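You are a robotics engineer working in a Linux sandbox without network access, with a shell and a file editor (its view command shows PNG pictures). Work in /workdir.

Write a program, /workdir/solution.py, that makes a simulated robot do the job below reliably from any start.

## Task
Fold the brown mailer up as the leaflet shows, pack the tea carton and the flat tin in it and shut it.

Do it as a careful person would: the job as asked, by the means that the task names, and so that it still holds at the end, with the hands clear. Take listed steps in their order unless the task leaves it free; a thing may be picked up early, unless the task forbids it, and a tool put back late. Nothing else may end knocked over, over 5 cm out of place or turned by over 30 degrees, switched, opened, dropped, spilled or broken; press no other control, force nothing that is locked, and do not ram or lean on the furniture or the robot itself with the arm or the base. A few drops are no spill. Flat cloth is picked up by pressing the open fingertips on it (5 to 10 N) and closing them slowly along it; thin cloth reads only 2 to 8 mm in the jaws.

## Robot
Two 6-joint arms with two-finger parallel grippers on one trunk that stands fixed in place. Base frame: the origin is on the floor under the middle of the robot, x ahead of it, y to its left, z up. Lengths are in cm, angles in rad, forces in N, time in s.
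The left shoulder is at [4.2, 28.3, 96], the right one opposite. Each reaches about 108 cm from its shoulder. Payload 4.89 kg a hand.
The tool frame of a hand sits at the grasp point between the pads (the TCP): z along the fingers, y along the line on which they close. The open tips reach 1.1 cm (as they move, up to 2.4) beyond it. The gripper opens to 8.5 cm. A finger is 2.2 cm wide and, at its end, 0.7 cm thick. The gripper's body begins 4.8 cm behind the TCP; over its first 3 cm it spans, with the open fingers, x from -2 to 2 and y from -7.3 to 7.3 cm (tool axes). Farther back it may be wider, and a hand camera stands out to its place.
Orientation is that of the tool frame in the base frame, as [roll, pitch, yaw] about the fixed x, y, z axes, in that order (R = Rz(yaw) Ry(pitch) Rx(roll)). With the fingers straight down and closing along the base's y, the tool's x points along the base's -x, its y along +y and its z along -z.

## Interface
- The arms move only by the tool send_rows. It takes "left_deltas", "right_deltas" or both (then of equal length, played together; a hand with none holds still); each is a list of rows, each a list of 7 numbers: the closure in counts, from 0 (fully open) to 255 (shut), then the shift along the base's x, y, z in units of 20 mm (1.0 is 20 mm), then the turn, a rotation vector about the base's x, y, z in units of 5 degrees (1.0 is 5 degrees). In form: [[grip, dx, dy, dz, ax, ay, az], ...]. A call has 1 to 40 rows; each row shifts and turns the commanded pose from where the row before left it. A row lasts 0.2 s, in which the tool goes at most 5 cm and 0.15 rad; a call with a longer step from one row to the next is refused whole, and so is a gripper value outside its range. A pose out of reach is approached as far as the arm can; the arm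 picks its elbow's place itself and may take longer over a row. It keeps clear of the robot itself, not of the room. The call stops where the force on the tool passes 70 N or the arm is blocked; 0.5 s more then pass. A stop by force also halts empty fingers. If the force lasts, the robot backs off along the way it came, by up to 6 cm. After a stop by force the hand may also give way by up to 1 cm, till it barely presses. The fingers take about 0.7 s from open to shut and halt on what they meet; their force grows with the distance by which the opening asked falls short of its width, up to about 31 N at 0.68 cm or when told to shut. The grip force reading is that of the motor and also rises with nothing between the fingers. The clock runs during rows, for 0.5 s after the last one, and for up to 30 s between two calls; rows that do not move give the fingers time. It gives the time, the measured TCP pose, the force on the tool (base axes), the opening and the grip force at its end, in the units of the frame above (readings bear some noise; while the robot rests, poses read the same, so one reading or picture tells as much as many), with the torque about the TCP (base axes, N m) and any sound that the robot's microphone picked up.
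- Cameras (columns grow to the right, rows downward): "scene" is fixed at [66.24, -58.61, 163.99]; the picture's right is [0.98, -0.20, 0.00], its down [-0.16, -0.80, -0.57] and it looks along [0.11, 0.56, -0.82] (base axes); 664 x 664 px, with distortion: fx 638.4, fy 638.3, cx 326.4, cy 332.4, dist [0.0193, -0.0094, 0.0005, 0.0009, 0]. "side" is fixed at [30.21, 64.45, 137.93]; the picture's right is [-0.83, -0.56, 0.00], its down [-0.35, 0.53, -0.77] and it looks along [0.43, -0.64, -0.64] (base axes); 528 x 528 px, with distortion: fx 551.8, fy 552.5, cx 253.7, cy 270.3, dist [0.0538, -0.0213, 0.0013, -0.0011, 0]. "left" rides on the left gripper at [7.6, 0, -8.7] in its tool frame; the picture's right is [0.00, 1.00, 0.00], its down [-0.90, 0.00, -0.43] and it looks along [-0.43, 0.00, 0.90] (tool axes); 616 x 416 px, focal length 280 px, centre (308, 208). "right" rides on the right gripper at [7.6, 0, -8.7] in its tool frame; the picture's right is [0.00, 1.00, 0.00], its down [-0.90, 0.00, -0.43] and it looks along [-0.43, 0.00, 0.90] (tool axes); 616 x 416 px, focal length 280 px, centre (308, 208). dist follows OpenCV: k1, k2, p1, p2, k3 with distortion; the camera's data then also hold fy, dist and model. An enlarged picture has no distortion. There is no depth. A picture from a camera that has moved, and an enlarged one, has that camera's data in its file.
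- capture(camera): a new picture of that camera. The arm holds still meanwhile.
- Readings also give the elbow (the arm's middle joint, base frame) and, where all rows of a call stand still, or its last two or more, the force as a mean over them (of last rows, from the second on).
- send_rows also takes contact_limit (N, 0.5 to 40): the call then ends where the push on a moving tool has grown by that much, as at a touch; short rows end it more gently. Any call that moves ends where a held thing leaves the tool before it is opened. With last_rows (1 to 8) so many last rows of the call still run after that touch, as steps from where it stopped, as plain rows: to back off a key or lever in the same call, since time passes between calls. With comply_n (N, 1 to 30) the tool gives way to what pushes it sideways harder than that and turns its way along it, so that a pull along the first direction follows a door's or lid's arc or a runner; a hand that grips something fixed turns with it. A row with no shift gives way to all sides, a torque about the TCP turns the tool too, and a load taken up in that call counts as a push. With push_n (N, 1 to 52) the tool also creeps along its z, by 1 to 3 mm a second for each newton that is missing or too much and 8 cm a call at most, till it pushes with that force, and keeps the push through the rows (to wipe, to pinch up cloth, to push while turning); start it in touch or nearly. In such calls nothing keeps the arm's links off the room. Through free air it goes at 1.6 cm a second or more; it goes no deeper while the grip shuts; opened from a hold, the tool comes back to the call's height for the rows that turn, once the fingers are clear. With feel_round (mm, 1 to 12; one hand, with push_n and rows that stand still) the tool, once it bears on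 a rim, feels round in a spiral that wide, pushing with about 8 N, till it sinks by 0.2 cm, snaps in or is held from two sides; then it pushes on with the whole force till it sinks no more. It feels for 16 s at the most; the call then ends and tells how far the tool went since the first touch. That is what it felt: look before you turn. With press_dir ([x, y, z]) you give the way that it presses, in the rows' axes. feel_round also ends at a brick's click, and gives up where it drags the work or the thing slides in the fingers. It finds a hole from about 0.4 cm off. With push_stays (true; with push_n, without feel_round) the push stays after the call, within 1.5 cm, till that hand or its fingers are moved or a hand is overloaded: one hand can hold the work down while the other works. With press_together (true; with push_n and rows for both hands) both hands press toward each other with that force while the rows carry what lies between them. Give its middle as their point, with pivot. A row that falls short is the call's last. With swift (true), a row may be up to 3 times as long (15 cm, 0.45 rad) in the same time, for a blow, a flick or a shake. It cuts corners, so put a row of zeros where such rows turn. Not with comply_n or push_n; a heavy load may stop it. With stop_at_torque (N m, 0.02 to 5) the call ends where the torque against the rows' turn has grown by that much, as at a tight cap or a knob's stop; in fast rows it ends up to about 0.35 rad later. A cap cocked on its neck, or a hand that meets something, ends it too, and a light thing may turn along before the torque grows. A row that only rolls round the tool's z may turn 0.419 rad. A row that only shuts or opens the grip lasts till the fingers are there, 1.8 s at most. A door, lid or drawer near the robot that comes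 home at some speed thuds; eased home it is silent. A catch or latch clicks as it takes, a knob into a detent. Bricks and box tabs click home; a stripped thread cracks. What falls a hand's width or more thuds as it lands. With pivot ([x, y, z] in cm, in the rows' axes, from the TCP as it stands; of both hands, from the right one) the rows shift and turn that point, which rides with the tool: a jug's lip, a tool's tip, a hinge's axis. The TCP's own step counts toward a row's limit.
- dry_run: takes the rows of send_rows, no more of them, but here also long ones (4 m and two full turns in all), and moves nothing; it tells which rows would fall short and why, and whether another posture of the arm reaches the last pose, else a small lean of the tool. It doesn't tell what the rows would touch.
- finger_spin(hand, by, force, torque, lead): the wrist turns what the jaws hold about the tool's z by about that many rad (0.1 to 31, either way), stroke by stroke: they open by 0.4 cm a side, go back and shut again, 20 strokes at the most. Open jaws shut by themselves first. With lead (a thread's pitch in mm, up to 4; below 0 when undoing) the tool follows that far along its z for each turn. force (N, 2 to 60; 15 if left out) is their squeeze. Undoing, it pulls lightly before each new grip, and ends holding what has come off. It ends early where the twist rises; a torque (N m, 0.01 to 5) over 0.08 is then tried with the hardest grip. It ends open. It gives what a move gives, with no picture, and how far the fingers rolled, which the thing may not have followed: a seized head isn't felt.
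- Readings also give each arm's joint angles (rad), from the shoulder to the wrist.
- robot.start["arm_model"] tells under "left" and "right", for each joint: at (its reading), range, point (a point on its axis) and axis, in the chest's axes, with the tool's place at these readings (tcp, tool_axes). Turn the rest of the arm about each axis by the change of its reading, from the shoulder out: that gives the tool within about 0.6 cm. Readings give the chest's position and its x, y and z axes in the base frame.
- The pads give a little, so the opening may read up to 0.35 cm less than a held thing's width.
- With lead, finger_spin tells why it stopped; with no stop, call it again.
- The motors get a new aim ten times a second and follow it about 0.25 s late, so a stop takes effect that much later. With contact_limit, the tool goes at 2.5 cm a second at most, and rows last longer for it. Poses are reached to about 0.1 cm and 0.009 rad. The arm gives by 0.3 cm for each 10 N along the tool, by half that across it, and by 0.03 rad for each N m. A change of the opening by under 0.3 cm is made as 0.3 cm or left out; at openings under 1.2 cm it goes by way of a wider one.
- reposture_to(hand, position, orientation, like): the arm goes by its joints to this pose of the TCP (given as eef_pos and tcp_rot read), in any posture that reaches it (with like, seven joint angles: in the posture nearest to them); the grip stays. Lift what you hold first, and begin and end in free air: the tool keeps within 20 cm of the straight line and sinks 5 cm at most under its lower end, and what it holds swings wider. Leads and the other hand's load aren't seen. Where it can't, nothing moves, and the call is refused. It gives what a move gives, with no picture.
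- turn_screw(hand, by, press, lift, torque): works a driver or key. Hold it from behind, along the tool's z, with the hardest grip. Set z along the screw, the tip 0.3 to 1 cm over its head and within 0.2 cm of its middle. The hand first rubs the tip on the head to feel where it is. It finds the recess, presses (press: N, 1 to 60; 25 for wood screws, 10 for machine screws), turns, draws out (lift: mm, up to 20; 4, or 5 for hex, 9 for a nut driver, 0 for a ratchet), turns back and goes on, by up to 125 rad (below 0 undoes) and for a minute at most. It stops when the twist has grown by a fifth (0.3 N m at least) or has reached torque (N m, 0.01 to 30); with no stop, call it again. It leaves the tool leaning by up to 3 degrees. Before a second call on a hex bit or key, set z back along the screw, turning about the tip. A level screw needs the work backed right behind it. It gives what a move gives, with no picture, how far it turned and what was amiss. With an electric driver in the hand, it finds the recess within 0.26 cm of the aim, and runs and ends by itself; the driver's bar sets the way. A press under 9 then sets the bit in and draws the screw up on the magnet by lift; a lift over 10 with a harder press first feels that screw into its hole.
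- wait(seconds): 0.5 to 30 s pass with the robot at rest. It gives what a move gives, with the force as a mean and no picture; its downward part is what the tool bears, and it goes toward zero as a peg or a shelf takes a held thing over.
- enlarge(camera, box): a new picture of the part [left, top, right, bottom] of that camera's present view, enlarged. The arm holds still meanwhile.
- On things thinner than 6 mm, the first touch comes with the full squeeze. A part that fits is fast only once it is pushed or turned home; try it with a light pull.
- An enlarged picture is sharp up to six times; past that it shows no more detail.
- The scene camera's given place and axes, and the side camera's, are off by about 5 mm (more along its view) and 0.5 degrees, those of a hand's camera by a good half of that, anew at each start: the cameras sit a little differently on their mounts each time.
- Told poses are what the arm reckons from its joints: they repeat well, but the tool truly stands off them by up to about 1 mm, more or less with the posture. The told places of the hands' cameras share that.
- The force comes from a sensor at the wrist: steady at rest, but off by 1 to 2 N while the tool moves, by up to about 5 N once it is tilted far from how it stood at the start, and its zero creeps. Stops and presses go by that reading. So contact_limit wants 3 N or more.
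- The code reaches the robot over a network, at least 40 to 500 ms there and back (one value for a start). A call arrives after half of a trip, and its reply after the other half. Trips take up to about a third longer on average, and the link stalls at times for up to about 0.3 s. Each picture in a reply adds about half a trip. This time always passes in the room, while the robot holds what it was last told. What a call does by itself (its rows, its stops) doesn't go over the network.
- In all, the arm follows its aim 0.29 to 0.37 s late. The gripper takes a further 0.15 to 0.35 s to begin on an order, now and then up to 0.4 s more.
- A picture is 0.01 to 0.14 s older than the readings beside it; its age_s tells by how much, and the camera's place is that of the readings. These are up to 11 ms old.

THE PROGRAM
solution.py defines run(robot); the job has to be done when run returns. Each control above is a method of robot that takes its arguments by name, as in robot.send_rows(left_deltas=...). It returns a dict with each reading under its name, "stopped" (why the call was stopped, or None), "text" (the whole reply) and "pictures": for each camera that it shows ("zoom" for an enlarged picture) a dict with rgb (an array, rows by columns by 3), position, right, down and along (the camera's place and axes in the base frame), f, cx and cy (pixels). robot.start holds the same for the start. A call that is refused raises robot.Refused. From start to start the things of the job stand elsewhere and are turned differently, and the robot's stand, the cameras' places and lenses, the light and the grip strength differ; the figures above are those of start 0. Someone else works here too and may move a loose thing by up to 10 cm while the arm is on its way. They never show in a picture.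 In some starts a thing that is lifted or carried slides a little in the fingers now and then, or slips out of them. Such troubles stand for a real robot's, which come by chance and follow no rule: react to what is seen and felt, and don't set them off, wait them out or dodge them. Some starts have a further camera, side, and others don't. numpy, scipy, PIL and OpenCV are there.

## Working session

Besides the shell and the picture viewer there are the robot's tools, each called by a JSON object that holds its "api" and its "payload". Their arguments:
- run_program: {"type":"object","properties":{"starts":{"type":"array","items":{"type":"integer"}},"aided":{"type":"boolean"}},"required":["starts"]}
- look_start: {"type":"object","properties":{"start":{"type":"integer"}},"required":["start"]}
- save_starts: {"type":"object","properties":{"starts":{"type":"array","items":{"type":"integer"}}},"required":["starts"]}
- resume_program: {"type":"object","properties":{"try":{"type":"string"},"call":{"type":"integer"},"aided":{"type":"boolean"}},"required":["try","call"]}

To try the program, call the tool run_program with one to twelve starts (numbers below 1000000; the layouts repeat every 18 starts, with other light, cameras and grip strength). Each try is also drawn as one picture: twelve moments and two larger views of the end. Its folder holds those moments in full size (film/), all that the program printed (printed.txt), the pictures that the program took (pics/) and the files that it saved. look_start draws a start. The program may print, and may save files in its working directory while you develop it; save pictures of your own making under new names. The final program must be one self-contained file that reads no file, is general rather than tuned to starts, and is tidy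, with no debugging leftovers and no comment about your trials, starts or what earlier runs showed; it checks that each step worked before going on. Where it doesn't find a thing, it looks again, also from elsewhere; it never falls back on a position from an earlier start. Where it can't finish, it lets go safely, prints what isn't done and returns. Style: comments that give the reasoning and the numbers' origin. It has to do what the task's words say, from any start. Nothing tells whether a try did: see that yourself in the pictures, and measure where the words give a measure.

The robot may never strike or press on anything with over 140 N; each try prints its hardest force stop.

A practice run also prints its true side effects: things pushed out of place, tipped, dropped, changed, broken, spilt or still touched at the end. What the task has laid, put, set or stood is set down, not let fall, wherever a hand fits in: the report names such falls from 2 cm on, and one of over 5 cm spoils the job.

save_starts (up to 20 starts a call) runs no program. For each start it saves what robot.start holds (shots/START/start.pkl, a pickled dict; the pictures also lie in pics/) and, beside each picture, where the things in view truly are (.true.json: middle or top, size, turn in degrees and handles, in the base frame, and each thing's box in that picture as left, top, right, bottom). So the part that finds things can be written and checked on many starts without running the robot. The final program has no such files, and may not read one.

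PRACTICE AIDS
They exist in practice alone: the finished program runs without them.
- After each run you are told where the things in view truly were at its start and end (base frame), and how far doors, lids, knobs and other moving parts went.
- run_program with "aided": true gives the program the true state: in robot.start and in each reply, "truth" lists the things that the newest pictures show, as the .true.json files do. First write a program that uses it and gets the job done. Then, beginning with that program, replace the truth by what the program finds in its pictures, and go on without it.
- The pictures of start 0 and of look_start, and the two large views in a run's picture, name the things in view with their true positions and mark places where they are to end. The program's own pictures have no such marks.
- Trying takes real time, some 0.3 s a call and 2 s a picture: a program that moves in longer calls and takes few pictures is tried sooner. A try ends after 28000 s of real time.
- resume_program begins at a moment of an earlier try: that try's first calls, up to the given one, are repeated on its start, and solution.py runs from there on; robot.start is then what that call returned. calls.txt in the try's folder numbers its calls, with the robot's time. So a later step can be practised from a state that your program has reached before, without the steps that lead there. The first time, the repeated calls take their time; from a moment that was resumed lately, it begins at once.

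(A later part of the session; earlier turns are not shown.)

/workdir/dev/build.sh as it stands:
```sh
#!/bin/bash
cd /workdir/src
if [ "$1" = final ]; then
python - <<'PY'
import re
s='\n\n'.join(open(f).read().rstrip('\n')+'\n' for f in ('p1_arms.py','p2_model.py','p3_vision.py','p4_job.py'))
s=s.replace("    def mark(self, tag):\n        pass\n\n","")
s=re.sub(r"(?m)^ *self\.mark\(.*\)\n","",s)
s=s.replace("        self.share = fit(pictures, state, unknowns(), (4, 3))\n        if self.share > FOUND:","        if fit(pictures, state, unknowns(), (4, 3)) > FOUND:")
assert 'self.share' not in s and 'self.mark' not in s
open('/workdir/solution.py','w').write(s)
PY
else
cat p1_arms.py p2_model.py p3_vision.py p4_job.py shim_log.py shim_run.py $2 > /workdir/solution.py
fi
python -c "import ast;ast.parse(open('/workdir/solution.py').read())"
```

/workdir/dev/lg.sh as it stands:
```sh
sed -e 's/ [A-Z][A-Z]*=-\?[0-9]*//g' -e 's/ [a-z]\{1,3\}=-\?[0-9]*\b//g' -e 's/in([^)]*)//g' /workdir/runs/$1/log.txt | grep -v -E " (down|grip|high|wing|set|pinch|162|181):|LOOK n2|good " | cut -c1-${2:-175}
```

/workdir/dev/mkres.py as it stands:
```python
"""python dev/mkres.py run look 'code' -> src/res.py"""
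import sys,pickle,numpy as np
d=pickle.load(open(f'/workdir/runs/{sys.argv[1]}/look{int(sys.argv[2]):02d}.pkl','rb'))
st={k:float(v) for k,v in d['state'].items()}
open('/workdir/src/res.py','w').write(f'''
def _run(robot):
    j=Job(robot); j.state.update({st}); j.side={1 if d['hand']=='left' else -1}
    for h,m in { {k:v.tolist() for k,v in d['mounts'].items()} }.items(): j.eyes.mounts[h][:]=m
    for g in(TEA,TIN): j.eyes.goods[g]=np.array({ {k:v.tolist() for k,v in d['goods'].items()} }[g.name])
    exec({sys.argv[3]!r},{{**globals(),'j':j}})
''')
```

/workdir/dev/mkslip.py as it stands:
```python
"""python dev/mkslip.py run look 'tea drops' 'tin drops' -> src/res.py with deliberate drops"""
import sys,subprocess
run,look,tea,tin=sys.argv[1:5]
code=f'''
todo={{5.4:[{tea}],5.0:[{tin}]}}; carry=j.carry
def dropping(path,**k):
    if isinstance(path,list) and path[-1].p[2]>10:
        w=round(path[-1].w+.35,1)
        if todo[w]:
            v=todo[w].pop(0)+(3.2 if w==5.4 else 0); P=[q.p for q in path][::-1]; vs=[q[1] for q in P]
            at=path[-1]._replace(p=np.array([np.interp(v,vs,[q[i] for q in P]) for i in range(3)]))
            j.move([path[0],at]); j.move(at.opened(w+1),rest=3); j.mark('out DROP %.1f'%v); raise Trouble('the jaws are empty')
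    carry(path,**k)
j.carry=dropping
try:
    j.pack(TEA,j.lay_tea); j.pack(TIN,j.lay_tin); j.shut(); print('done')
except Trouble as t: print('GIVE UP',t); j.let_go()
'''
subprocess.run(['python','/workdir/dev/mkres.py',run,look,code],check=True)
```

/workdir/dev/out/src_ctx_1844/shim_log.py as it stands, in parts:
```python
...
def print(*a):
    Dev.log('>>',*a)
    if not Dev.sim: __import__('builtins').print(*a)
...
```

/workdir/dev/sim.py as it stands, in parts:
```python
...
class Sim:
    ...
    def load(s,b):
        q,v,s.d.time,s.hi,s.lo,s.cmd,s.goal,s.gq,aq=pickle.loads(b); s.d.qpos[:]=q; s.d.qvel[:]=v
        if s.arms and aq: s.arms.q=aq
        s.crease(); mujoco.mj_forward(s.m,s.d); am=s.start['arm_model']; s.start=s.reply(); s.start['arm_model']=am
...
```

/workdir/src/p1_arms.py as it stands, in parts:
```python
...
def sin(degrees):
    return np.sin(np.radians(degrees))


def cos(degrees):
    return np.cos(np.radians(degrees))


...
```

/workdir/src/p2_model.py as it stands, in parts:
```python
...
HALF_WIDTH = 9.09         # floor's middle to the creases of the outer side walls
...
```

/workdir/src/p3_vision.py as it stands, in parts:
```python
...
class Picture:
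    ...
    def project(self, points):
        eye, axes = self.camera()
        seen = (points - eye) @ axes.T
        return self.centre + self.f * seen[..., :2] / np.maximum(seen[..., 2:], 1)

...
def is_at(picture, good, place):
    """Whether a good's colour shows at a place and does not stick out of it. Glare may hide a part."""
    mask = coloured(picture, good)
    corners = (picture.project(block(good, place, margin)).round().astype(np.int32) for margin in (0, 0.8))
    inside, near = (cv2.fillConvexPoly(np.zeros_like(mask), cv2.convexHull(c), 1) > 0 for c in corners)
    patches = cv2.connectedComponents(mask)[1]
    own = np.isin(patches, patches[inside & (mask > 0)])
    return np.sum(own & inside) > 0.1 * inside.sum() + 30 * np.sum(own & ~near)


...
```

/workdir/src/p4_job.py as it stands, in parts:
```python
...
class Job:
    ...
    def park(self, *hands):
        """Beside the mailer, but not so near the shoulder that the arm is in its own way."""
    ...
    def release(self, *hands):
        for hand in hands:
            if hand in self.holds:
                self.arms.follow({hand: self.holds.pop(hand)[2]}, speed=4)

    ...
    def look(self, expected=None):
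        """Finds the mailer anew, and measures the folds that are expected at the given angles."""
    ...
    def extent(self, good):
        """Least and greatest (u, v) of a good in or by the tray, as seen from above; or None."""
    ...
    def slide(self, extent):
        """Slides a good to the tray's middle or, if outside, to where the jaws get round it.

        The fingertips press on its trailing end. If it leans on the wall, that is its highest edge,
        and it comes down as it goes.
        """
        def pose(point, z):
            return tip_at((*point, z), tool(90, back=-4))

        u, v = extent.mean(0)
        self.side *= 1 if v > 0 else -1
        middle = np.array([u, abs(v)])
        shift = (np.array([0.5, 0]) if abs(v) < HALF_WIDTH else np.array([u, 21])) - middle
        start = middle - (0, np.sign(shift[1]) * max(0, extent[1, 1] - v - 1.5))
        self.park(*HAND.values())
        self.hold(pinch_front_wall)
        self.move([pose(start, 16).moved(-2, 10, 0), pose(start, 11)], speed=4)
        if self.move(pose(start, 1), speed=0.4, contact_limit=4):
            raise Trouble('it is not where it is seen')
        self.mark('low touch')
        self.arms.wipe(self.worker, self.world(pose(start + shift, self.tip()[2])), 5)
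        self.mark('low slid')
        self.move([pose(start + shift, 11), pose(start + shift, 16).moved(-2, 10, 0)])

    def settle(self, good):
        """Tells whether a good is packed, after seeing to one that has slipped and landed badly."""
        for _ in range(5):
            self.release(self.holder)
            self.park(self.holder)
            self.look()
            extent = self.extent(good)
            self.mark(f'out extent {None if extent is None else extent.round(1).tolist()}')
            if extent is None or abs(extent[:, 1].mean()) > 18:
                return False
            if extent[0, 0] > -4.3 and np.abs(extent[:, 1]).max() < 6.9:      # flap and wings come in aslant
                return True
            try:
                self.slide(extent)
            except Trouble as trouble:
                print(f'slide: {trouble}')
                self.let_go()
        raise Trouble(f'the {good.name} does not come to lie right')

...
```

View /workdir/dev/out/ext.png

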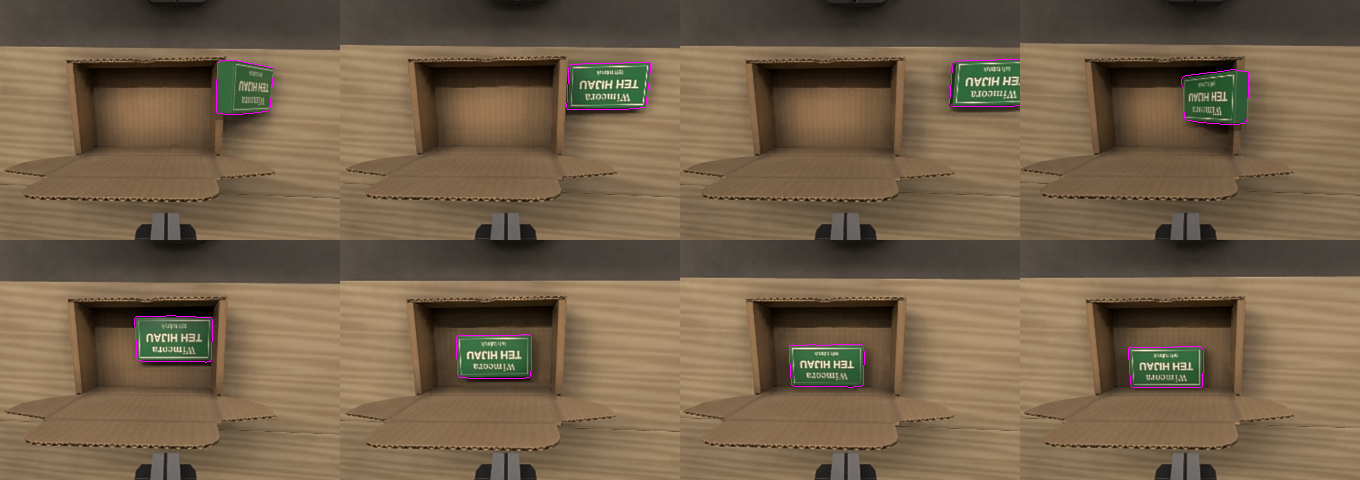

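{"api": "resume_program", "payload": {"try": "029_start101", "call": 199, "aided": true}}

```text
start 101: the program ran to its end; ended at 758 s after 160 calls; force stops 0; side effects: none; picture: runs/037_start101/film.png
truly, at the start (base frame, cm): brown mailer middle [58.9, -9.8, 74.1], turned -83.0 degrees; tea carton middle [68.1, 33.9, 75.0], turned 32.0 degrees; brown mailer inside top [59.3, -9.7, 74.3], turned -83.0 degrees; flat tin middle [63.4, -38.1, 74.9], turned 90.0 degrees; brown mailer right inner wall middle [61.3, -28.8, 74.1], turned to 0.0 degrees (shut 90.0, open 0.0); brown mailer right wall top middle [60.9, -25.4, 74.1], turned to 0.0 degrees (shut 90.0, open 0.0); brown mailer right front ear middle [51.8, -22.0, 74.1], turned to -0.0 degrees (shut 90.0, open 0.0); brown mailer right outer wall middle [60.5, -21.9, 74.1], turned to -0.0 degrees (shut 90.0, open 0.0); brown mailer right back ear middle [68.8, -19.8, 74.1], turned to 0.0 degrees (shut 90.0, open 0.0); brown mailer left inner wall middle [56.5, 9.2, 74.1], turned to 0.0 degrees (shut 90.0, open 0.0); brown mailer front wall middle [50.3, -10.9, 74.1], turned to -0.0 degrees (shut 90.0, open 0.0); brown mailer left wall top middle [56.9, 5.8, 74.1], turned to 0.0 degrees (shut 90.0, open 0.0); brown mailer left back ear middle [66.0, 2.4, 74.1], turned to 0.0 degrees (shut 90.0, open 0.0); brown mailer left outer wall middle [57.4, 2.4, 74.1], turned to -0.0 degrees (shut 90.0, open 0.0); brown mailer left lid wing middle [74.8, 2.6, 74.1], turned to 0.0 degrees (shut 90.0, open 0.0); brown mailer right lid wing middle [77.3, -17.8, 74.1], turned to 0.0 degrees (shut 90.0, open 0.0)
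truly, at the end (base frame, cm): brown mailer middle [56.8, 0.1, 74.1], turned -88.0 degrees; tea carton middle [51.5, 21.0, 75.0], turned -89.0 degrees; brown mailer inside top [57.2, 0.1, 74.3], turned -88.0 degrees; flat tin middle [63.4, -38.1, 74.9], turned 90.0 degrees; brown mailer left lid wing middle [62.1, 10.5, 85.9], turned to 0.1 degrees (shut 90.0, open 0.0); brown mailer right lid wing middle [62.7, -10.0, 85.9], turned to 0.3 degrees (shut 90.0, open 0.0); brown mailer right wall top middle [57.0, -8.7, 80.5], turned to 88.0 degrees (shut 90.0, open 0.0); brown mailer left wall top middle [56.5, 8.9, 80.4], turned to 92.0 degrees (shut 90.0, open 0.0); brown mailer right outer wall middle [57.0, -9.0, 77.3], turned to 89.6 degrees (shut 90.0, open 0.0); brown mailer left outer wall middle [56.5, 9.2, 77.3], turned to 89.6 degrees (shut 90.0, open 0.0); brown mailer right back ear middle [60.1, -8.6, 77.2], turned to 89.5 degrees (shut 90.0, open 0.0); brown mailer left back ear middle [59.6, 8.9, 77.2], turned to 89.5 degrees (shut 90.0, open 0.0); brown mailer right inner wall middle [57.0, -8.3, 77.4], turned to 91.3 degrees (shut 90.0, open 0.0); brown mailer right front ear middle [53.9, -8.8, 77.2], turned to 89.5 degrees (shut 90.0, open 0.0); brown mailer left inner wall middle [56.5, 8.5, 77.3], turned to 87.3 degrees (shut 90.0, open 0.0); brown mailer left front ear middle [53.4, 8.8, 77.2], turned to 89.5 degrees (shut 90.0, open 0.0)
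truly, parts that move: brown mailer right inner wall turns from 90 (shut) to 0 (open) degrees: 0 at the start, 0 to 91.3 on the way, 91.3 at the end; brown mailer right wall top turns from 90 (shut) to 0 (open) degrees: 0 at the start, 0 to 88.1 on the way, 88 at the end; brown mailer right front ear turns from 90 (shut) to 0 (open) degrees: -0 at the start, -0 to 89.5 on the way, 89.5 at the end; brown mailer right outer wall turns from 90 (shut) to 0 (open) degrees: -0 at the start, -0 to 89.6 on the way, 89.6 at the end; brown mailer right back ear turns from 90 (shut) to 0 (open) degrees: 0 at the start, 0 to 89.5 on the way, 89.5 at the end; brown mailer left inner wall turns from 90 (shut) to 0 (open) degrees: 0 at the start, 0 to 87.3 on the way, 87.3 at the end; brown mailer front wall turns from 90 (shut) to 0 (open) degrees: -0 at the start, -0 to 90.4 on the way, 90.1 at the end; brown mailer left wall top turns from 90 (shut) to 0 (open) degrees: 0 at the start, 0 to 92.1 on the way, 92 at the end
lay_tea: the jaws are empty
lay_tea: the tea carton has been moved
lay_tea: the tea carton has been moved
lay_tea: the tea carton has been moved
lay_tea: the tea carton has been moved
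GIVE UP the tea carton does not get into the mailer
```

```bash
cd /workdir && bash dev/lg.sh 037_start101 200; grep "good " runs/037_start101/log.txt; python - <<'E'
import glob,pickle
for f in sorted(glob.glob('/workdir/runs/037_start101/look*.pkl')):
    d=pickle.load(open(f,'rb')); print(f[-10:],d['where'][-2:],round(d['clock']))
E
```

```text
520 l out DROP 14.2: tip(-2.7 14.2 12.0) w6.40 F(0.6 0.2 0.4) H1 box(0.1 0.0 0.1 0.0) ff0 tea(-4.5 12.3 4.4 1.0 49.0) fla(6.0 -38.5 0.9 0.0 0.0)
>> lay_tea: the jaws are empty
536 l out extent [[-8.3, 8.8], [-2.0, 16.0]]: tip(4.7 4.1 29.0) w0.00 F(0.2 -0.0 0.6) H1 box(-0.1 0.0 0.1 0.0) ff25 tea(-4.6 12.4 4.4 2.0 49.0) fla(5.8 -38.5 0.9 0.0 0.0)
   STOP stopped in row 10 (left hand): the force on the tool changed by as much as was asked; the 
552 l low touch: tip(-5.1 10.4 8.1) w0.00 F(0.7 -0.1 0.4) H2 box(0.0 -0.1 0.1 0.0) ff23 tea(-4.6 14.5 1.0 2.0 0.0) fla(5.8 -38.5 0.9 0.0 0.0)
564 l low slid: tip(-5.0 18.9 5.2) w0.00 F(0.5 -0.0 0.1) H2 box(0.0 -0.1 0.1 0.0) ff23 tea(-4.6 14.5 1.0 2.0 0.0) fla(5.8 -38.5 0.9 0.0 0.0)
575 l out extent [[-7.4, 9.8], [-1.9, 19.3]]: tip(4.8 4.1 28.9) w0.00 F(0.4 -0.2 0.3) H1 box(-0.2 -0.0 -0.1 0.0) ff23 tea(-4.7 14.5 1.0 2.0 0.0) fla(5.5 -38.4 0.9 0.0 0.0)
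   STOP stopped in row 25 (left hand): the force on the tool changed by as much as was asked; the 
594 l low touch: tip(-4.8 11.3 2.0) w0.00 F(0.2 -0.2 1.6) H1 box(-0.1 -0.0 -0.1 0.0) ff24 tea(-4.7 14.5 1.0 2.0 0.0) fla(5.5 -38.4 0.9 0.0 0.0)
602 l low slid: tip(-4.6 17.8 4.8) w0.00 F(1.2 0.3 0.4) H0 box(-0.1 -0.0 -0.1 0.0) ff24 tea(-4.5 21.0 1.0 1.0 0.0) fla(5.5 -38.4 0.9 0.0 0.0)
614 l out extent [[-7.2, 15.5], [-1.7, 23.9]]: tip(4.8 4.1 29.0) w0.00 F(0.5 -0.1 0.5) H1 box(-0.1 -0.0 0.1 0.0) ff25 tea(-4.6 21.0 1.0 1.0 0.0) fla(5.5 -38.4 0.9 0.0 0.0)
>> lay_tea: the tea carton has been moved
647 l out extent [[-7.2, 15.6], [-1.7, 23.9]]: tip(4.9 4.1 29.0) w0.00 F(-0.0 -0.5 0.3) H1 box(-0.1 -0.0 -0.0 0.0) ff24 tea(-4.6 21.1 1.0 1.0 0.0) fla(5.3 -38.4 0.9 0.0 0.0)
>> lay_tea: the tea carton has been moved
681 l out extent [[-7.4, 15.6], [-1.9, 23.9]]: tip(4.8 4.2 29.1) w0.00 F(0.6 -0.1 -0.2) H1 box(-0.2 -0.0 -0.2 0.0) ff23 tea(-4.7 21.1 1.0 1.0 0.0) fla(5.2 -38.4 0.9 0.0 0.0)
>> lay_tea: the tea carton has been moved
715 l out extent [[-7.5, 15.6], [-2.0, 23.9]]: tip(4.8 4.2 29.1) w0.00 F(0.7 -0.2 0.5) H1 box(-0.1 -0.0 -0.2 0.0) ff24 tea(-4.8 21.0 1.0 1.0 0.0) fla(5.3 -38.4 0.9 0.0 0.0)
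>> lay_tea: the tea carton has been moved
748 l out extent [[-7.4, 15.6], [-1.9, 23.9]]: tip(4.8 4.3 29.2) w0.00 F(0.1 -0.4 0.2) H1 box(-0.1 0.0 -0.0 0.0) ff24 tea(-4.8 21.1 1.0 1.0 0.0) fla(5.3 -38.4 0.9 0.0 0.0)
>> GIVE UP the tea carton does not get into the mailer
   good tea carton [68.1 33.9 74.  32. ] err [-0. -0.  0.]
   good tea carton [51.6 21.1 74.  91.5] err [0.1 0.1 0.5]
   good tea carton [51.5 21.1 74.  91.6] err [0.  0.1 0.6]
   good tea carton [51.6 21.1 74.  92. ] err [0.1 0.1 1. ]
   good tea carton [51.6 21.1 74.  91.6] err [0.1 0.1 0.6]
look00.pkl ['locate', 'pictures_from'] 490
look01.pkl ['lay_tea', 'fetch'] 502
look02.pkl ['lay_tea', 'fetch'] 506
look03.pkl ['look', 'pictures_from'] 532
look04.pkl ['look', 'pictures_from'] 534
look05.pkl ['extent', 'pictures_from'] 536
look06.pkl ['look', 'pictures_from'] 572
look07.pkl ['look', 'pictures_from'] 573
look08.pkl ['extent', 'pictures_from'] 575
look09.pkl ['look', 'pictures_from'] 610
look10.pkl ['look', 'pictures_from'] 612
look11.pkl ['extent', 'pictures_from'] 614
look12.pkl ['locate', 'pictures_from'] 619
look13.pkl ['lay_tea', 'fetch'] 628
look14.pkl ['lay_tea', 'fetch'] 632
look15.pkl ['look', 'pictures_from'] 643
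look16.pkl ['look', 'pictures_from'] 645
look17.pkl ['extent', 'pictures_from'] 647
look18.pkl ['locate', 'pictures_from'] 652
look19.pkl ['lay_tea', 'fetch'] 662
look20.pkl ['lay_tea', 'fetch'] 666
look21.pkl ['look', 'pictures_from'] 677
look22.pkl ['look', 'pictures_from'] 678
look23.pkl ['extent', 'pictures_from'] 681
look24.pkl ['locate', 'pictures_from'] 686
look25.pkl ['lay_tea', 'fetch'] 696
look26.pkl ['lay_tea', 'fetch'] 700
look27.pkl ['look', 'pictures_from'] 711
look28.pkl ['look', 'pictures_from'] 712
look29.pkl ['extent', 'pictures_from'] 715
look30.pkl ['locate', 'pictures_from'] 720
look31.pkl ['lay_tea', 'fetch'] 729
look32.pkl ['lay_tea', 'fetch'] 733
look33.pkl ['look', 'pictures_from'] 744
look34.pkl ['look', 'pictures_from'] 746
look35.pkl ['extent', 'pictures_from'] 748
```

```bash
cd /workdir && cat > dev/isat.py <<'E'
import sys,glob,pickle,cv2,numpy as np
G={}
for f in ['p1_arms','p2_model','p3_vision']: exec(open(f'/workdir/src/{f}.py').read(),G)
ims=[]
for n in sys.argv[3:]:
    d=pickle.load(open(f'/workdir/runs/{sys.argv[1]}/look{int(n):02d}.pkl','rb')); g=G[sys.argv[2]]
    P=G['Picture'](d['picture'],d['mounts'][d['hand']]); im=d['picture']['rgb'][...,::-1].copy()
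    m=G['coloured'](P,g); pl=d['goods'][g.name]
    cv2.drawContours(im,cv2.findContours(m,cv2.RETR_LIST,cv2.CHAIN_APPROX_NONE)[0],-1,(255,0,255),1)
    cv2.polylines(im,[cv2.convexHull(P.project(G['block'](g,pl,.8)).round().astype(np.int32))],True,(0,255,255),1)
    print(n,G['is_at'](P,g,pl)); ims.append(im)
cv2.imwrite('/workdir/dev/out/isat.png',np.hstack(ims))
E
python dev/isat.py 037_start101 TEA 13 14
```

```text
13 True
14 False
```

View /workdir/dev/out/isat.png

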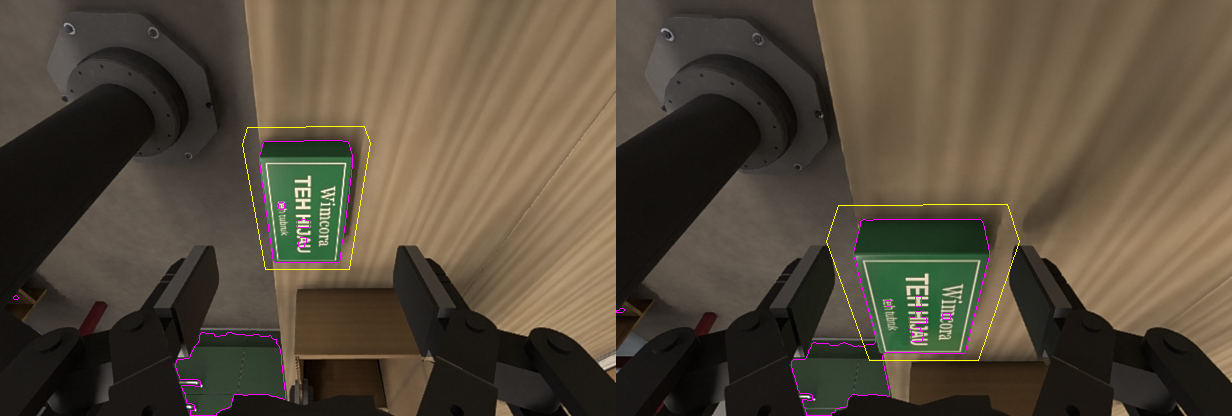

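```bash
cd /workdir && cat > dev/isat2.py <<'E'
import sys,glob,pickle,cv2,numpy as np
G={}
for f in ['p1_arms','p2_model','p3_vision']: exec(open(f'/workdir/src/{f}.py').read(),G)
def parts(P,mask,patches,good,place):
    corners = (P.project(G['block'](good, place, margin)).round().astype(np.int32) for margin in (0, 0.8))
    inside, near = (cv2.fillConvexPoly(np.zeros_like(mask), cv2.convexHull(c), 1) > 0 for c in corners)
    own = np.isin(patches, patches[inside & (mask > 0)])
    return np.sum(own&inside)/inside.sum(), np.sum(own&~near)/inside.sum()
R={}
for f in sorted(glob.glob('/workdir/runs/03[0-37]*/look*.pkl')+glob.glob('/workdir/runs/029*/look*.pkl')):
    d=pickle.load(open(f,'rb'))
    if d['where'][-1]!='fetch': continue
    g=G['TEA'] if 'lay_tea' in d['where'] else G['TIN']
    P=G['Picture'](d['picture'],d['mounts'][d['hand']]); pl=d['goods'][g.name]; m=G['coloured'](P,g); pa=cv2.connectedComponents(m)[1]
    R.setdefault((g.name,0,0),[]).append(parts(P,m,pa,g,pl))
    a=np.radians(pl[3])
    for k,(dx,dy) in enumerate(((np.cos(a),np.sin(a)),(-np.sin(a),np.cos(a)))):
        for s in(1,1.5,2,3):
            for sg in(1,-1): R.setdefault((g.name,k+1,s),[]).append(parts(P,m,pa,g,pl+[sg*s*dx,sg*s*dy,0,0]))
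for k,v in sorted(R.items()):
    v=np.array(v); old=v[:,0]>.1+30*v[:,1]
    print(k,len(v),np.percentile(v[:,0],[0,10,50,90,100]).round(2),'old %.2f'%old.mean(),*['%.2f:%.2f'%(t,(old|(v[:,0]>t)).mean()) for t in(.9,.93,.95)])
E
python dev/isat2.py
```

```text
('flat tin', 0, 0) 22 [0.84 0.86 0.9  0.92 0.93] old 1.00 0.90:1.00 0.93:1.00 0.95:1.00
('flat tin', 1, 1) 44 [0.73 0.75 0.79 0.85 0.87] old 0.82 0.90:0.82 0.93:0.82 0.95:0.82
('flat tin', 1, 1.5) 44 [0.67 0.68 0.73 0.81 0.84] old 0.05 0.90:0.05 0.93:0.05 0.95:0.05
('flat tin', 1, 2) 44 [0.61 0.62 0.68 0.77 0.8 ] old 0.00 0.90:0.00 0.93:0.00 0.95:0.00
('flat tin', 1, 3) 44 [0.49 0.5  0.58 0.7  0.72] old 0.00 0.90:0.00 0.93:0.00 0.95:0.00
('flat tin', 2, 1) 44 [0.66 0.68 0.72 0.75 0.79] old 0.30 0.90:0.30 0.93:0.30 0.95:0.30
('flat tin', 2, 1.5) 44 [0.57 0.6  0.63 0.66 0.7 ] old 0.00 0.90:0.00 0.93:0.00 0.95:0.00
('flat tin', 2, 2) 44 [0.48 0.51 0.53 0.56 0.6 ] old 0.00 0.90:0.00 0.93:0.00 0.95:0.00
('flat tin', 2, 3) 44 [0.35 0.36 0.39 0.41 0.43] old 0.00 0.90:0.00 0.93:0.00 0.95:0.00
('tea carton', 0, 0) 32 [0.32 0.76 0.91 0.96 0.97] old 0.84 0.90:0.97 0.93:0.84 0.95:0.84
('tea carton', 1, 1) 64 [0.26 0.67 0.83 0.91 0.93] old 0.77 0.90:0.84 0.93:0.77 0.95:0.77
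('tea carton', 1, 1.5) 64 [0.24 0.63 0.77 0.89 0.9 ] old 0.34 0.90:0.36 0.93:0.34 0.95:0.34
('tea carton', 1, 2) 64 [0.21 0.58 0.71 0.86 0.88] old 0.05 0.90:0.05 0.93:0.05 0.95:0.05
('tea carton', 1, 3) 64 [0.17 0.5  0.6  0.8  0.84] old 0.02 0.90:0.02 0.93:0.02 0.95:0.02
('tea carton', 2, 1) 64 [0.25 0.61 0.74 0.79 0.81] old 0.39 0.90:0.39 0.93:0.39 0.95:0.39
('tea carton', 2, 1.5) 64 [0.21 0.56 0.66 0.7  0.71] old 0.00 0.90:0.00 0.93:0.00 0.95:0.00
('tea carton', 2, 2) 64 [0.18 0.48 0.57 0.62 0.63] old 0.00 0.90:0.00 0.93:0.00 0.95:0.00
('tea carton', 2, 3) 64 [0.12 0.35 0.42 0.45 0.46] old 0.00 0.90:0.00 0.93:0.00 0.95:0.00
```

```bash
cd /workdir && python - <<'E'
p='src/p3_vision.py'; s=open(p).read()
old='''    """Whether a good's colour shows at a place and does not stick out of it. Glare may hide a part."""
'''
new='''    """Whether a good's colour fills its outline at a place or, in glare, at least keeps within it."""
'''
assert old in s; s=s.replace(old,new)
old='''    return np.sum(own & inside) > 0.1 * inside.sum() + 30 * np.sum(own & ~near)
'''
new='''    filled, beyond = np.sum(own & inside) / inside.sum(), np.sum(own & ~near) / inside.sum()
    return filled > min(0.88, 0.1 + 30 * beyond)  # a shift of 1 cm across it leaves 0.8 filled
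'''
assert old in s; s=s.replace(old,new)
open(p,'w').write(s)
p='src/p4_job.py'; s=open(p).read()
old="shift = (np.array([0.5, 0]) if abs(v) < HALF_WIDTH else np.array([u, 21])) - middle"
new="shift = (0.5, 0 if abs(v) < HALF_WIDTH else 21) - middle"
assert old in s; s=s.replace(old,new)
open(p,'w').write(s)
E
python dev/isat.py 037_start101 TEA 13 14 19 20 26 32; dev/build.sh x res.py
```

```text
13 True
14 True
19 True
20 True
26 True
32 True
```

{"api": "resume_program", "payload": {"try": "029_start101", "call": 199, "aided": true}}

```text
start 101: the program ran to its end; ended at 1057 s after 297 calls; force stops 0; side effects: order tin was dropped, not set down; flat tin was let fall 8 cm into its place; picture: runs/038_start101/film.png
truly, at the start (base frame, cm): brown mailer middle [58.9, -9.8, 74.1], turned -83.0 degrees; tea carton middle [68.1, 33.9, 75.0], turned 32.0 degrees; brown mailer inside top [59.3, -9.7, 74.3], turned -83.0 degrees; flat tin middle [63.4, -38.1, 74.9], turned 90.0 degrees; brown mailer right inner wall middle [61.3, -28.8, 74.1], turned to 0.0 degrees (shut 90.0, open 0.0); brown mailer right wall top middle [60.9, -25.4, 74.1], turned to 0.0 degrees (shut 90.0, open 0.0); brown mailer right front ear middle [51.8, -22.0, 74.1], turned to -0.0 degrees (shut 90.0, open 0.0); brown mailer right outer wall middle [60.5, -21.9, 74.1], turned to -0.0 degrees (shut 90.0, open 0.0); brown mailer right back ear middle [68.8, -19.8, 74.1], turned to 0.0 degrees (shut 90.0, open 0.0); brown mailer left inner wall middle [56.5, 9.2, 74.1], turned to 0.0 degrees (shut 90.0, open 0.0); brown mailer front wall middle [50.3, -10.9, 74.1], turned to -0.0 degrees (shut 90.0, open 0.0); brown mailer left wall top middle [56.9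, 5.8, 74.1], turned to 0.0 degrees (shut 90.0, open 0.0); brown mailer left back ear middle [66.0, 2.4, 74.1], turned to 0.0 degrees (shut 90.0, open 0.0); brown mailer left outer wall middle [57.4, 2.4, 74.1], turned to -0.0 degrees (shut 90.0, open 0.0); brown mailer left lid wing middle [74.8, 2.6, 74.1], turned to 0.0 degrees (shut 90.0, open 0.0); brown mailer right lid wing middle [77.3, -17.8, 74.1], turned to 0.0 degrees (shut 90.0, open 0.0)
truly, at the end (base frame, cm): brown mailer middle [57.7, 0.3, 74.1], turned -87.0 degrees; tea carton middle [57.5, 0.8, 75.3], turned -87.0 degrees; brown mailer inside top [58.1, 0.3, 74.3], turned -87.0 degrees; flat tin middle [58.5, -1.5, 77.2], turned 3.0 degrees; brown mailer left wall top middle [57.3, 9.1, 80.4], turned to 91.9 degrees (shut 90.0, open 0.0); brown mailer right wall top middle [58.2, -8.5, 80.5], turned to 87.9 degrees (shut 90.0, open 0.0); brown mailer left outer wall middle [57.3, 9.4, 77.3], turned to 89.6 degrees (shut 90.0, open 0.0); brown mailer right outer wall middle [58.2, -8.8, 77.3], turned to 89.6 degrees (shut 90.0, open 0.0); brown mailer left lid wing middle [57.5, 8.2, 77.9], turned to 90.6 degrees (shut 90.0, open 0.0); brown mailer left inner wall middle [57.4, 8.7, 77.3], turned to 87.4 degrees (shut 90.0, open 0.0); brown mailer right back ear middle [61.2, -8.3, 77.1], turned to 89.5 degrees (shut 90.0, open 0.0); brown mailer right inner wall middle [58.1, -8.1, 77.4], turned to 91.5 degrees (shut 90.0, open 0.0); brown mailer right lid wing middle [58.2, -7.6, 77.9], turned to 90.1 degrees (shut 90.0, open 0.0); brown mailer right front ear middle [55.0, -8.6, 77.2], turned to 89.5 degrees (shut 90.0, open 0.0); brown mailer lid middle [57.8, 0.3, 80.2], turned to 91.3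 degrees (shut 90.0, open 0.0); brown mailer back wall middle [63.2, 0.6, 77.3], turned to 91.1 degrees (shut 90.0, open 0.0)
truly, parts that move: brown mailer right inner wall turns from 90 (shut) to 0 (open) degrees: 0 at the start, 0 to 91.5 on the way, 91.5 at the end; brown mailer right wall top turns from 90 (shut) to 0 (open) degrees: 0 at the start, 0 to 88.1 on the way, 87.9 at the end; brown mailer right front ear turns from 90 (shut) to 0 (open) degrees: -0 at the start, -0 to 89.5 on the way, 89.5 at the end; brown mailer right outer wall turns from 90 (shut) to 0 (open) degrees: -0 at the start, -0 to 89.6 on the way, 89.6 at the end; brown mailer right back ear turns from 90 (shut) to 0 (open) degrees: 0 at the start, 0 to 89.5 on the way, 89.5 at the end; brown mailer left inner wall turns from 90 (shut) to 0 (open) degrees: 0 at the start, 0 to 87.4 on the way, 87.4 at the end; brown mailer front wall turns from 90 (shut) to 0 (open) degrees: -0 at the start, -0 to 90.3 on the way, 89.3 at the end; brown mailer left wall top turns from 90 (shut) to 0 (open) degrees: 0 at the start, 0 to 92.1 on the way, 91.9 at the end
lay_tea: the jaws are empty
lay_tea: the jaws are empty
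lay_tea: the jaws are empty
lay_tin: the jaws are empty
lay_tin: the jaws are empty
done
```

```bash
cd /workdir && bash dev/lg.sh 038_start101 200; python dev/extchk.py 038_start101
```

```text
   STOP stopped in row 24 (left hand): the held thing left the tool; the commanded pose is now the
>> lay_tea: the jaws are empty
532 l out extent [[2.0, 20.9], [7.5, 24.0]]: tip(4.8 4.1 28.9) w0.00 F(-0.1 -0.2 0.0) H0 box(-0.2 0.0 0.1 0.0) ff25 tea(4.9 26.8 1.0 2.0 0.0) fla(5.8 -38.6 0.9 0.0 0.0)
561 l out DROP 14.2: tip(-2.6 14.1 12.2) w6.40 F(0.7 0.2 0.6) H1 box(0.0 -0.1 0.1 0.0) ff0 tea(-2.3 12.0 4.6 2.0 52.0) fla(5.8 -38.6 0.9 0.0 0.0)
>> lay_tea: the jaws are empty
576 l out extent [[-5.9, 8.6], [0.5, 15.5]]: tip(4.8 4.1 29.1) w0.00 F(0.1 -0.2 0.8) H1 box(-0.1 -0.0 -0.1 0.0) ff25 tea(-2.4 12.0 4.5 2.0 52.0) fla(5.6 -38.5 0.9 0.0 0.0)
   STOP stopped in row 14 (left hand): the force on the tool changed by as much as was asked; the 
593 l low touch: tip(-2.8 10.2 6.5) w0.00 F(1.0 -0.0 2.0) H1 box(-0.0 -0.0 0.4 0.0) ff23 tea(-2.4 14.4 1.0 2.0 0.0) fla(5.6 -38.5 0.9 0.0 0.0)
605 l low slid: tip(0.7 19.2 4.8) w0.00 F(0.5 -0.0 -0.3) H1 box(-0.0 -0.0 0.4 0.0) ff23 tea(-1.3 17.4 1.0 2.0 0.0) fla(5.6 -38.5 0.9 0.0 0.0)
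616 l out extent [[-4.0, 12.1], [1.6, 22.1]]: tip(4.9 4.1 29.0) w0.00 F(-0.1 0.2 0.7) H0 box(-0.2 0.0 0.1 0.0) ff23 tea(-1.3 17.4 1.0 2.0 0.0) fla(5.3 -38.6 0.9 0.0 0.0)
   STOP stopped in row 25 (left hand): the force on the tool changed by as much as was asked; the 
636 l low touch: tip(-1.2 13.5 2.0) w0.00 F(0.7 0.1 1.5) H2 box(-0.1 0.0 -0.1 0.0) ff23 tea(-1.3 17.4 1.0 2.0 0.0) fla(5.3 -38.6 0.9 0.0 0.0)
642 l low slid: tip(0.4 17.5 4.8) w0.00 F(0.3 0.2 0.8) H1 box(-0.1 0.0 -0.1 0.0) ff22 tea(0.4 21.2 1.0 2.0 0.0) fla(5.3 -38.6 0.9 0.0 0.0)
654 l out extent [[-2.4, 15.8], [3.1, 23.9]]: tip(4.8 4.0 29.0) w0.00 F(0.2 -0.0 0.4) H1 box(-0.2 -0.1 -0.1 0.0) ff23 tea(0.4 21.2 1.0 2.0 0.0) fla(5.1 -38.6 0.9 0.0 0.0)
683 l out DROP 9.2: tip(-2.0 9.1 12.0) w6.40 F(0.8 -0.1 0.2) H1 box(-0.1 0.0 -0.1 0.0) ff0 tea(-2.8 5.6 4.7 2.0 49.0) fla(5.1 -38.6 0.9 0.0 0.0)
>> lay_tea: the jaws are empty
699 l out extent [[-6.3, 1.6], [0.1, 10.1]]: tip(4.9 4.0 29.0) w0.00 F(-0.0 -0.1 0.3) H0 box(-0.1 -0.1 -0.2 0.0) ff25 tea(-2.8 5.6 4.7 2.0 49.0) fla(5.0 -38.6 0.9 0.0 0.0)
   STOP stopped in row 8 (left hand): the force on the tool changed by as much as was asked; the c
716 l low touch: tip(-3.0 8.7 8.8) w0.00 F(0.7 -0.2 0.4) H1 box(-0.1 0.0 0.0 0.0) ff25 tea(-2.8 4.9 4.5 2.0 44.0) fla(5.0 -38.6 0.9 0.0 0.0)
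725 l low slid: tip(0.8 2.9 6.2) w0.00 F(-0.0 -0.3 0.4) H1 box(-0.1 -0.1 -0.2 0.0) ff25 tea(-2.5 2.9 1.3 2.0 0.0) fla(5.0 -38.6 0.9 0.0 0.0)
736 l out extent [[-3.9, -2.0], [0.4, 7.9]]: tip(4.8 4.2 29.0) w0.00 F(0.3 0.1 0.0) H1 box(-0.1 0.0 -0.2 0.0) ff25 tea(-2.5 3.0 1.3 2.0 0.0) fla(4.9 -38.6 0.9 0.0 0.0)
   STOP stopped in row 24 (left hand): the force on the tool changed by as much as was asked; the 
755 l low touch: tip(-1.7 6.4 2.3) w0.00 F(0.1 0.1 1.5) H1 box(-0.0 0.0 -0.4 0.0) ff18 tea(-2.4 2.9 1.3 2.0 0.0) fla(4.9 -38.6 0.9 0.0 0.0)
760 l low slid: tip(0.4 3.6 5.2) w0.00 F(0.3 0.1 -0.3) H1 box(-0.0 -0.1 -0.2 0.0) ff18 tea(-0.5 0.5 1.3 2.0 0.0) fla(4.9 -38.6 0.9 0.0 0.0)
772 l out extent [[-3.6, -4.5], [2.3, 5.4]]: tip(4.8 4.1 29.0) w0.00 F(0.3 0.4 0.0) H1 box(-0.1 0.0 -0.1 0.0) ff18 tea(-0.6 0.5 1.3 3.0 0.0) fla(4.8 -38.6 0.9 0.0 0.0)
796 r out DROP 11.3: tip(-2.6 11.2 10.1) w6.03 F(-0.9 -0.1 0.4) H1 box(-0.1 -0.0 -0.5 0.0) ff0 tea(-0.6 -0.6 1.3 2.0 0.0) fla(-4.4 12.2 0.9 -1.0 0.0)
>> lay_tin: the jaws are empty
814 r out extent [[-7.8, 9.6], [-0.2, 14.3]]: tip(4.8 4.1 28.8) w0.00 F(-1.1 -0.0 -0.5) H1 box(-0.2 0.3 -0.1 0.0) ff25 tea(-0.6 -0.3 1.3 2.0 0.0) fla(-4.3 12.5 0.9 -1.0 0.0)
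   STOP stopped in row 25 (right hand): the force on the tool changed by as much as was asked; the
833 r low touch: tip(-4.0 11.2 2.0) w0.00 F(0.5 -0.7 1.4) H1 box(0.1 0.3 -0.1 0.0) ff24 tea(-0.3 -0.2 1.3 2.0 0.0) fla(-4.3 12.5 0.9 -1.0 0.0)
846 r low slid: tip(0.3 20.0 4.8) w0.00 F(-0.2 -0.4 0.1) H1 box(0.1 0.3 -0.1 0.0) ff24 tea(-0.3 -0.2 1.3 2.0 0.0) fla(0.0 21.4 0.9 -1.0 0.0)
858 r out extent [[-4.0, 17.6], [3.5, 22.6]]: tip(4.9 4.1 28.9) w0.00 F(-1.0 -0.6 0.3) H1 box(-0.2 0.3 0.2 0.0) ff24 tea(-0.7 -0.2 1.3 2.0 0.0) fla(-0.3 21.4 0.9 -1.0 0.0)
882 r out DROP 6.5: tip(-2.6 6.5 10.3) w6.03 F(-0.3 -0.1 0.6) H1 box(-0.2 0.3 0.0 0.0) ff0 tea(-0.7 -0.2 1.3 2.0 0.0) fla(-1.2 6.0 2.6 2.0 39.0)
>> lay_tin: the jaws are empty
898 r out extent [[-5.0, 3.4], [2.8, 7.9]]: tip(4.9 4.0 29.0) w0.00 F(-0.3 -0.0 -0.3) H1 box(-0.2 0.3 0.1 0.0) ff25 tea(-0.7 -0.3 1.3 2.0 0.0) fla(-1.2 5.9 2.6 2.0 39.0)
   STOP stopped in row 19 (right hand): the force on the tool changed by as much as was asked; the
916 r low touch: tip(-1.0 6.4 4.3) w0.00 F(0.1 0.2 1.1) H1 box(-0.1 0.3 -0.1 0.0) ff25 tea(-0.7 -0.3 1.3 2.0 0.0) fla(-1.2 5.9 2.6 2.0 38.0)
923 r low slid: tip(0.6 0.9 7.0) w0.00 F(-0.2 -0.2 -0.4) H1 box(-0.1 0.3 -0.1 0.0) ff25 tea(-0.5 -0.4 1.3 2.0 0.0) fla(0.3 2.0 3.3 2.0 0.0)
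935 r out extent [[-3.9, -0.6], [4.2, 4.5]]: tip(4.8 4.1 29.0) w0.00 F(-0.4 -0.1 -0.1) H1 box(-0.1 0.3 -0.0 0.0) ff25 tea(-0.6 -0.5 1.3 2.0 0.0) fla(0.3 2.1 3.2 1.0 0.0)
1046 l 96: tip(-4.1 0.1 6.4) w5.88 F(1.4 -0.3 8.2) H2 box(0.0 0.0 0.6 0.0)
>> done
```

View /workdir/dev/out/ext.png

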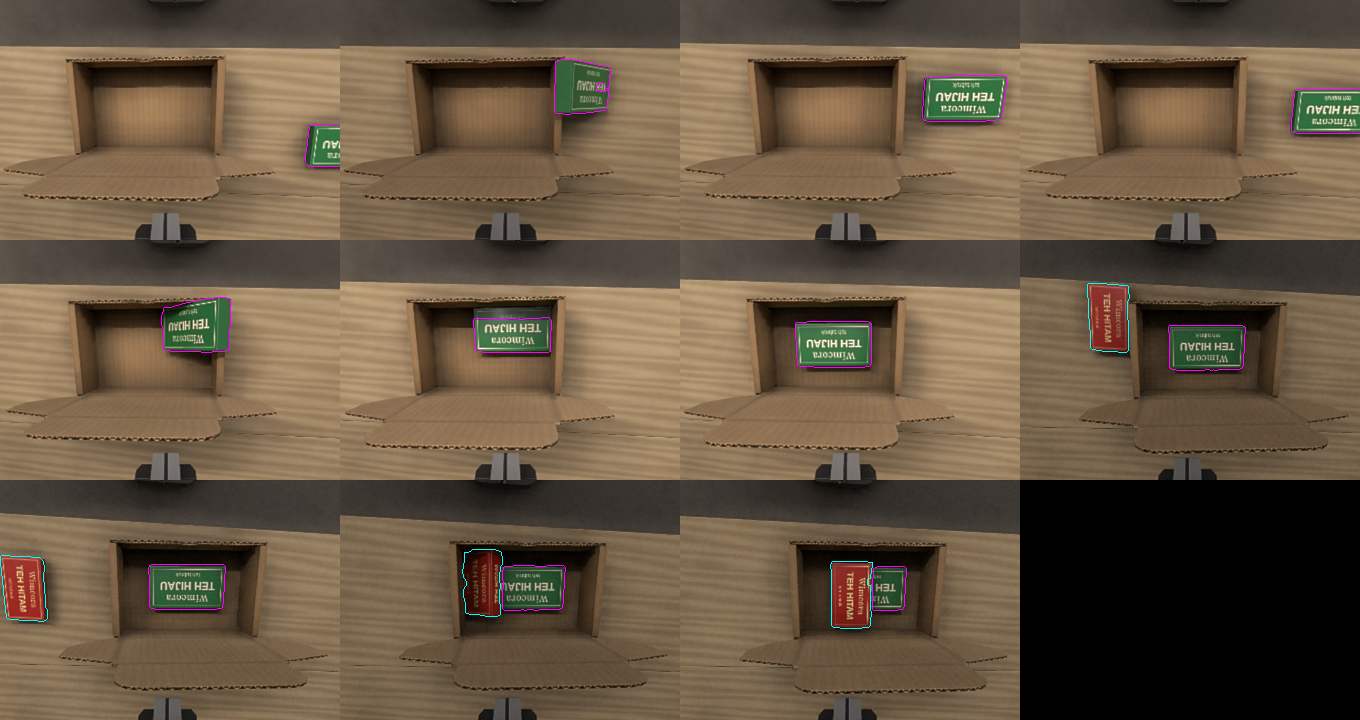

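```bash
cd /workdir && python - <<'E'
p='src/p4_job.py'; s=open(p).read()
old='''        for _ in range(5):
            self.release(self.holder)
            self.park(self.holder)
            self.look()
'''
new='''        for slack in (0, 0, 0, 0.7, 1.4):         # in the end, anywhere between the walls has to do
            self.release(self.holder)
            self.park(self.holder)
            self.look()
'''
assert old in s; s=s.replace(old,new)
old='''            if extent[0, 0] > -4.3 and np.abs(extent[:, 1]).max() < 6.9:      # flap and wings come in aslant
'''
new='''            # Flap and wings come in aslant, so they want 1.1 and 1.3 of room along the walls.
            if extent[0, 0] > -4.3 - slack and np.abs(extent[:, 1]).max() < 6.9 + slack:
'''
assert old in s; s=s.replace(old,new)
open(p,'w').write(s)
E
python dev/mkslip.py 029_start107 27 "8.7,4" "8.6" && dev/build.sh x res.py
```

```text
(no output)
```

{"api": "resume_program", "payload": {"try": "029_start107", "call": 201, "aided": true}}

```text
start 107: the program ran to its end; ended at 803 s after 179 calls; force stops 0; side effects: order carton was dropped, not set down; tea carton was let fall 6 cm into its place; picture: runs/039_start107/film.png
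truly, at the start (base frame, cm): brown mailer middle [39.4, -8.7, 74.1], turned -94.0 degrees; tea carton middle [40.4, 21.2, 75.0], turned -5.0 degrees; brown mailer inside top [39.8, -8.7, 74.3], turned -94.0 degrees; flat tin middle [42.9, -38.5, 74.9], turned -167.0 degrees; brown mailer left lid wing middle [57.3, 0.5, 74.1], turned to 0.0 degrees (shut 90.0, open 0.0); brown mailer left back ear middle [48.7, 1.9, 74.1], turned to 0.0 degrees (shut 90.0, open 0.0); brown mailer left inner wall middle [40.7, 10.4, 74.1], turned to 0.0 degrees (shut 90.0, open 0.0); brown mailer left wall top middle [40.4, 7.0, 74.1], turned to 0.0 degrees (shut 90.0, open 0.0); brown mailer left outer wall middle [40.2, 3.5, 74.1], turned to -0.0 degrees (shut 90.0, open 0.0); brown mailer lid middle [56.7, -9.8, 74.1], turned to -0.0 degrees (shut 90.0, open 0.0); mailer leaflet middle [80.5, -4.4, 87.3], turned -82.0 degrees; brown mailer back wall middle [48.1, -9.3, 74.1], turned to -0.0 degrees (shut 90.0, open 0.0); brown mailer tuck flap middle [64.8, -10.3, 74.1], turned to -0.0 degrees (shut 90.0, open 0.0); brown mailer left front ear middle [31.6, 3.0, 74.1], turned to -0.0 degrees (shut 90.0, open 0.0); brown mailer right lid wing middle [56.0, -20.0, 74.1], turned to 0.0 degrees (shut 90.0, open 0.0); brown mailer front wall middle [30.8, -8.1, 74.1], turned to 0.0 degrees (shut 90.0, open 0.0)
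truly, at the end (base frame, cm): brown mailer middle [49.1, -8.3, 74.1], turned -90.0 degrees; tea carton middle [49.4, -8.1, 75.3], turned 90.0 degrees; brown mailer inside top [49.5, -8.3, 74.3], turned -90.0 degrees; flat tin middle [49.5, -29.2, 76.5], turned -168.0 degrees; brown mailer right lid wing middle [54.9, -18.6, 85.9], turned to 0.7 degrees (shut 90.0, open 0.0); brown mailer right wall top middle [49.1, -17.1, 80.4], turned to 90.6 degrees (shut 90.0, open 0.0); brown mailer tuck flap middle [55.1, -8.3, 94.0], turned to 0.8 degrees (shut 90.0, open 0.0); brown mailer right back ear middle [52.3, -17.1, 77.2], turned to 89.5 degrees (shut 90.0, open 0.0); brown mailer right outer wall middle [49.1, -17.4, 77.3], turned to 89.6 degrees (shut 90.0, open 0.0); brown mailer right inner wall middle [49.1, -16.7, 77.3], turned to 88.7 degrees (shut 90.0, open 0.0); brown mailer lid middle [54.9, -8.3, 85.8], turned to -1.2 degrees (shut 90.0, open 0.0); brown mailer right front ear middle [46.1, -17.1, 77.2], turned to 89.5 degrees (shut 90.0, open 0.0); green t-shirt middle [61.7, 50.2, 77.7], its own corners (two of the hem, then the upper outer ends) [[60.7, 41.9, 74.2], [58.9, 50.9, 74.2], [71.8, 51.9, 74.1], [54.2, 44.5, 74.1]], the middle of its top edge [68.6, 59.0, 74.7], 17% lying open; brown mailer back wall middle [54.7, -8.3, 77.3], turned to 89.4 degrees (shut 90.0, open 0.0); brown mailer left lid wing middle [54.9, 1.9, 85.9], turned to 0.1 degrees (shut 90.0, open 0.0); brown mailer front wall middle [43.6, -8.3, 77.3], turned to 90.2 degrees (shut 90.0, open 0.0)
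truly, parts that move: brown mailer left lid wing turns from 90 (shut) to 0 (open) degrees: 0 at the start, 0 to 0.1 on the way, 0.1 at the end; brown mailer left back ear turns from 90 (shut) to 0 (open) degrees: 0 at the start, -33.7 to 152 on the way, 89.5 at the end; brown mailer left inner wall turns from 90 (shut) to 0 (open) degrees: 0 at the start, 0 to 109.4 on the way, 90.7 at the end; brown mailer left wall top turns from 90 (shut) to 0 (open) degrees: 0 at the start, -0.5 to 99.4 on the way, 88.7 at the end; brown mailer left outer wall turns from 90 (shut) to 0 (open) degrees: -0 at the start, -0 to 90.4 on the way, 89.6 at the end; brown mailer lid turns from 90 (shut) to 0 (open) degrees: -0 at the start, -5 to 1.5 on the way, -1.2 at the end; brown mailer back wall turns from 90 (shut) to 0 (open) degrees: -0 at the start, -0 to 149.6 on the way, 89.4 at the end; brown mailer tuck flap turns from 90 (shut) to 0 (open) degrees: -0 at the start, -0 to 0.9 on the way, 0.8 at the end
lay_tea: the jaws are empty
lay_tea: the jaws are empty
lay_tin: the jaws are empty
GIVE UP the flat tin is not to be seen
```

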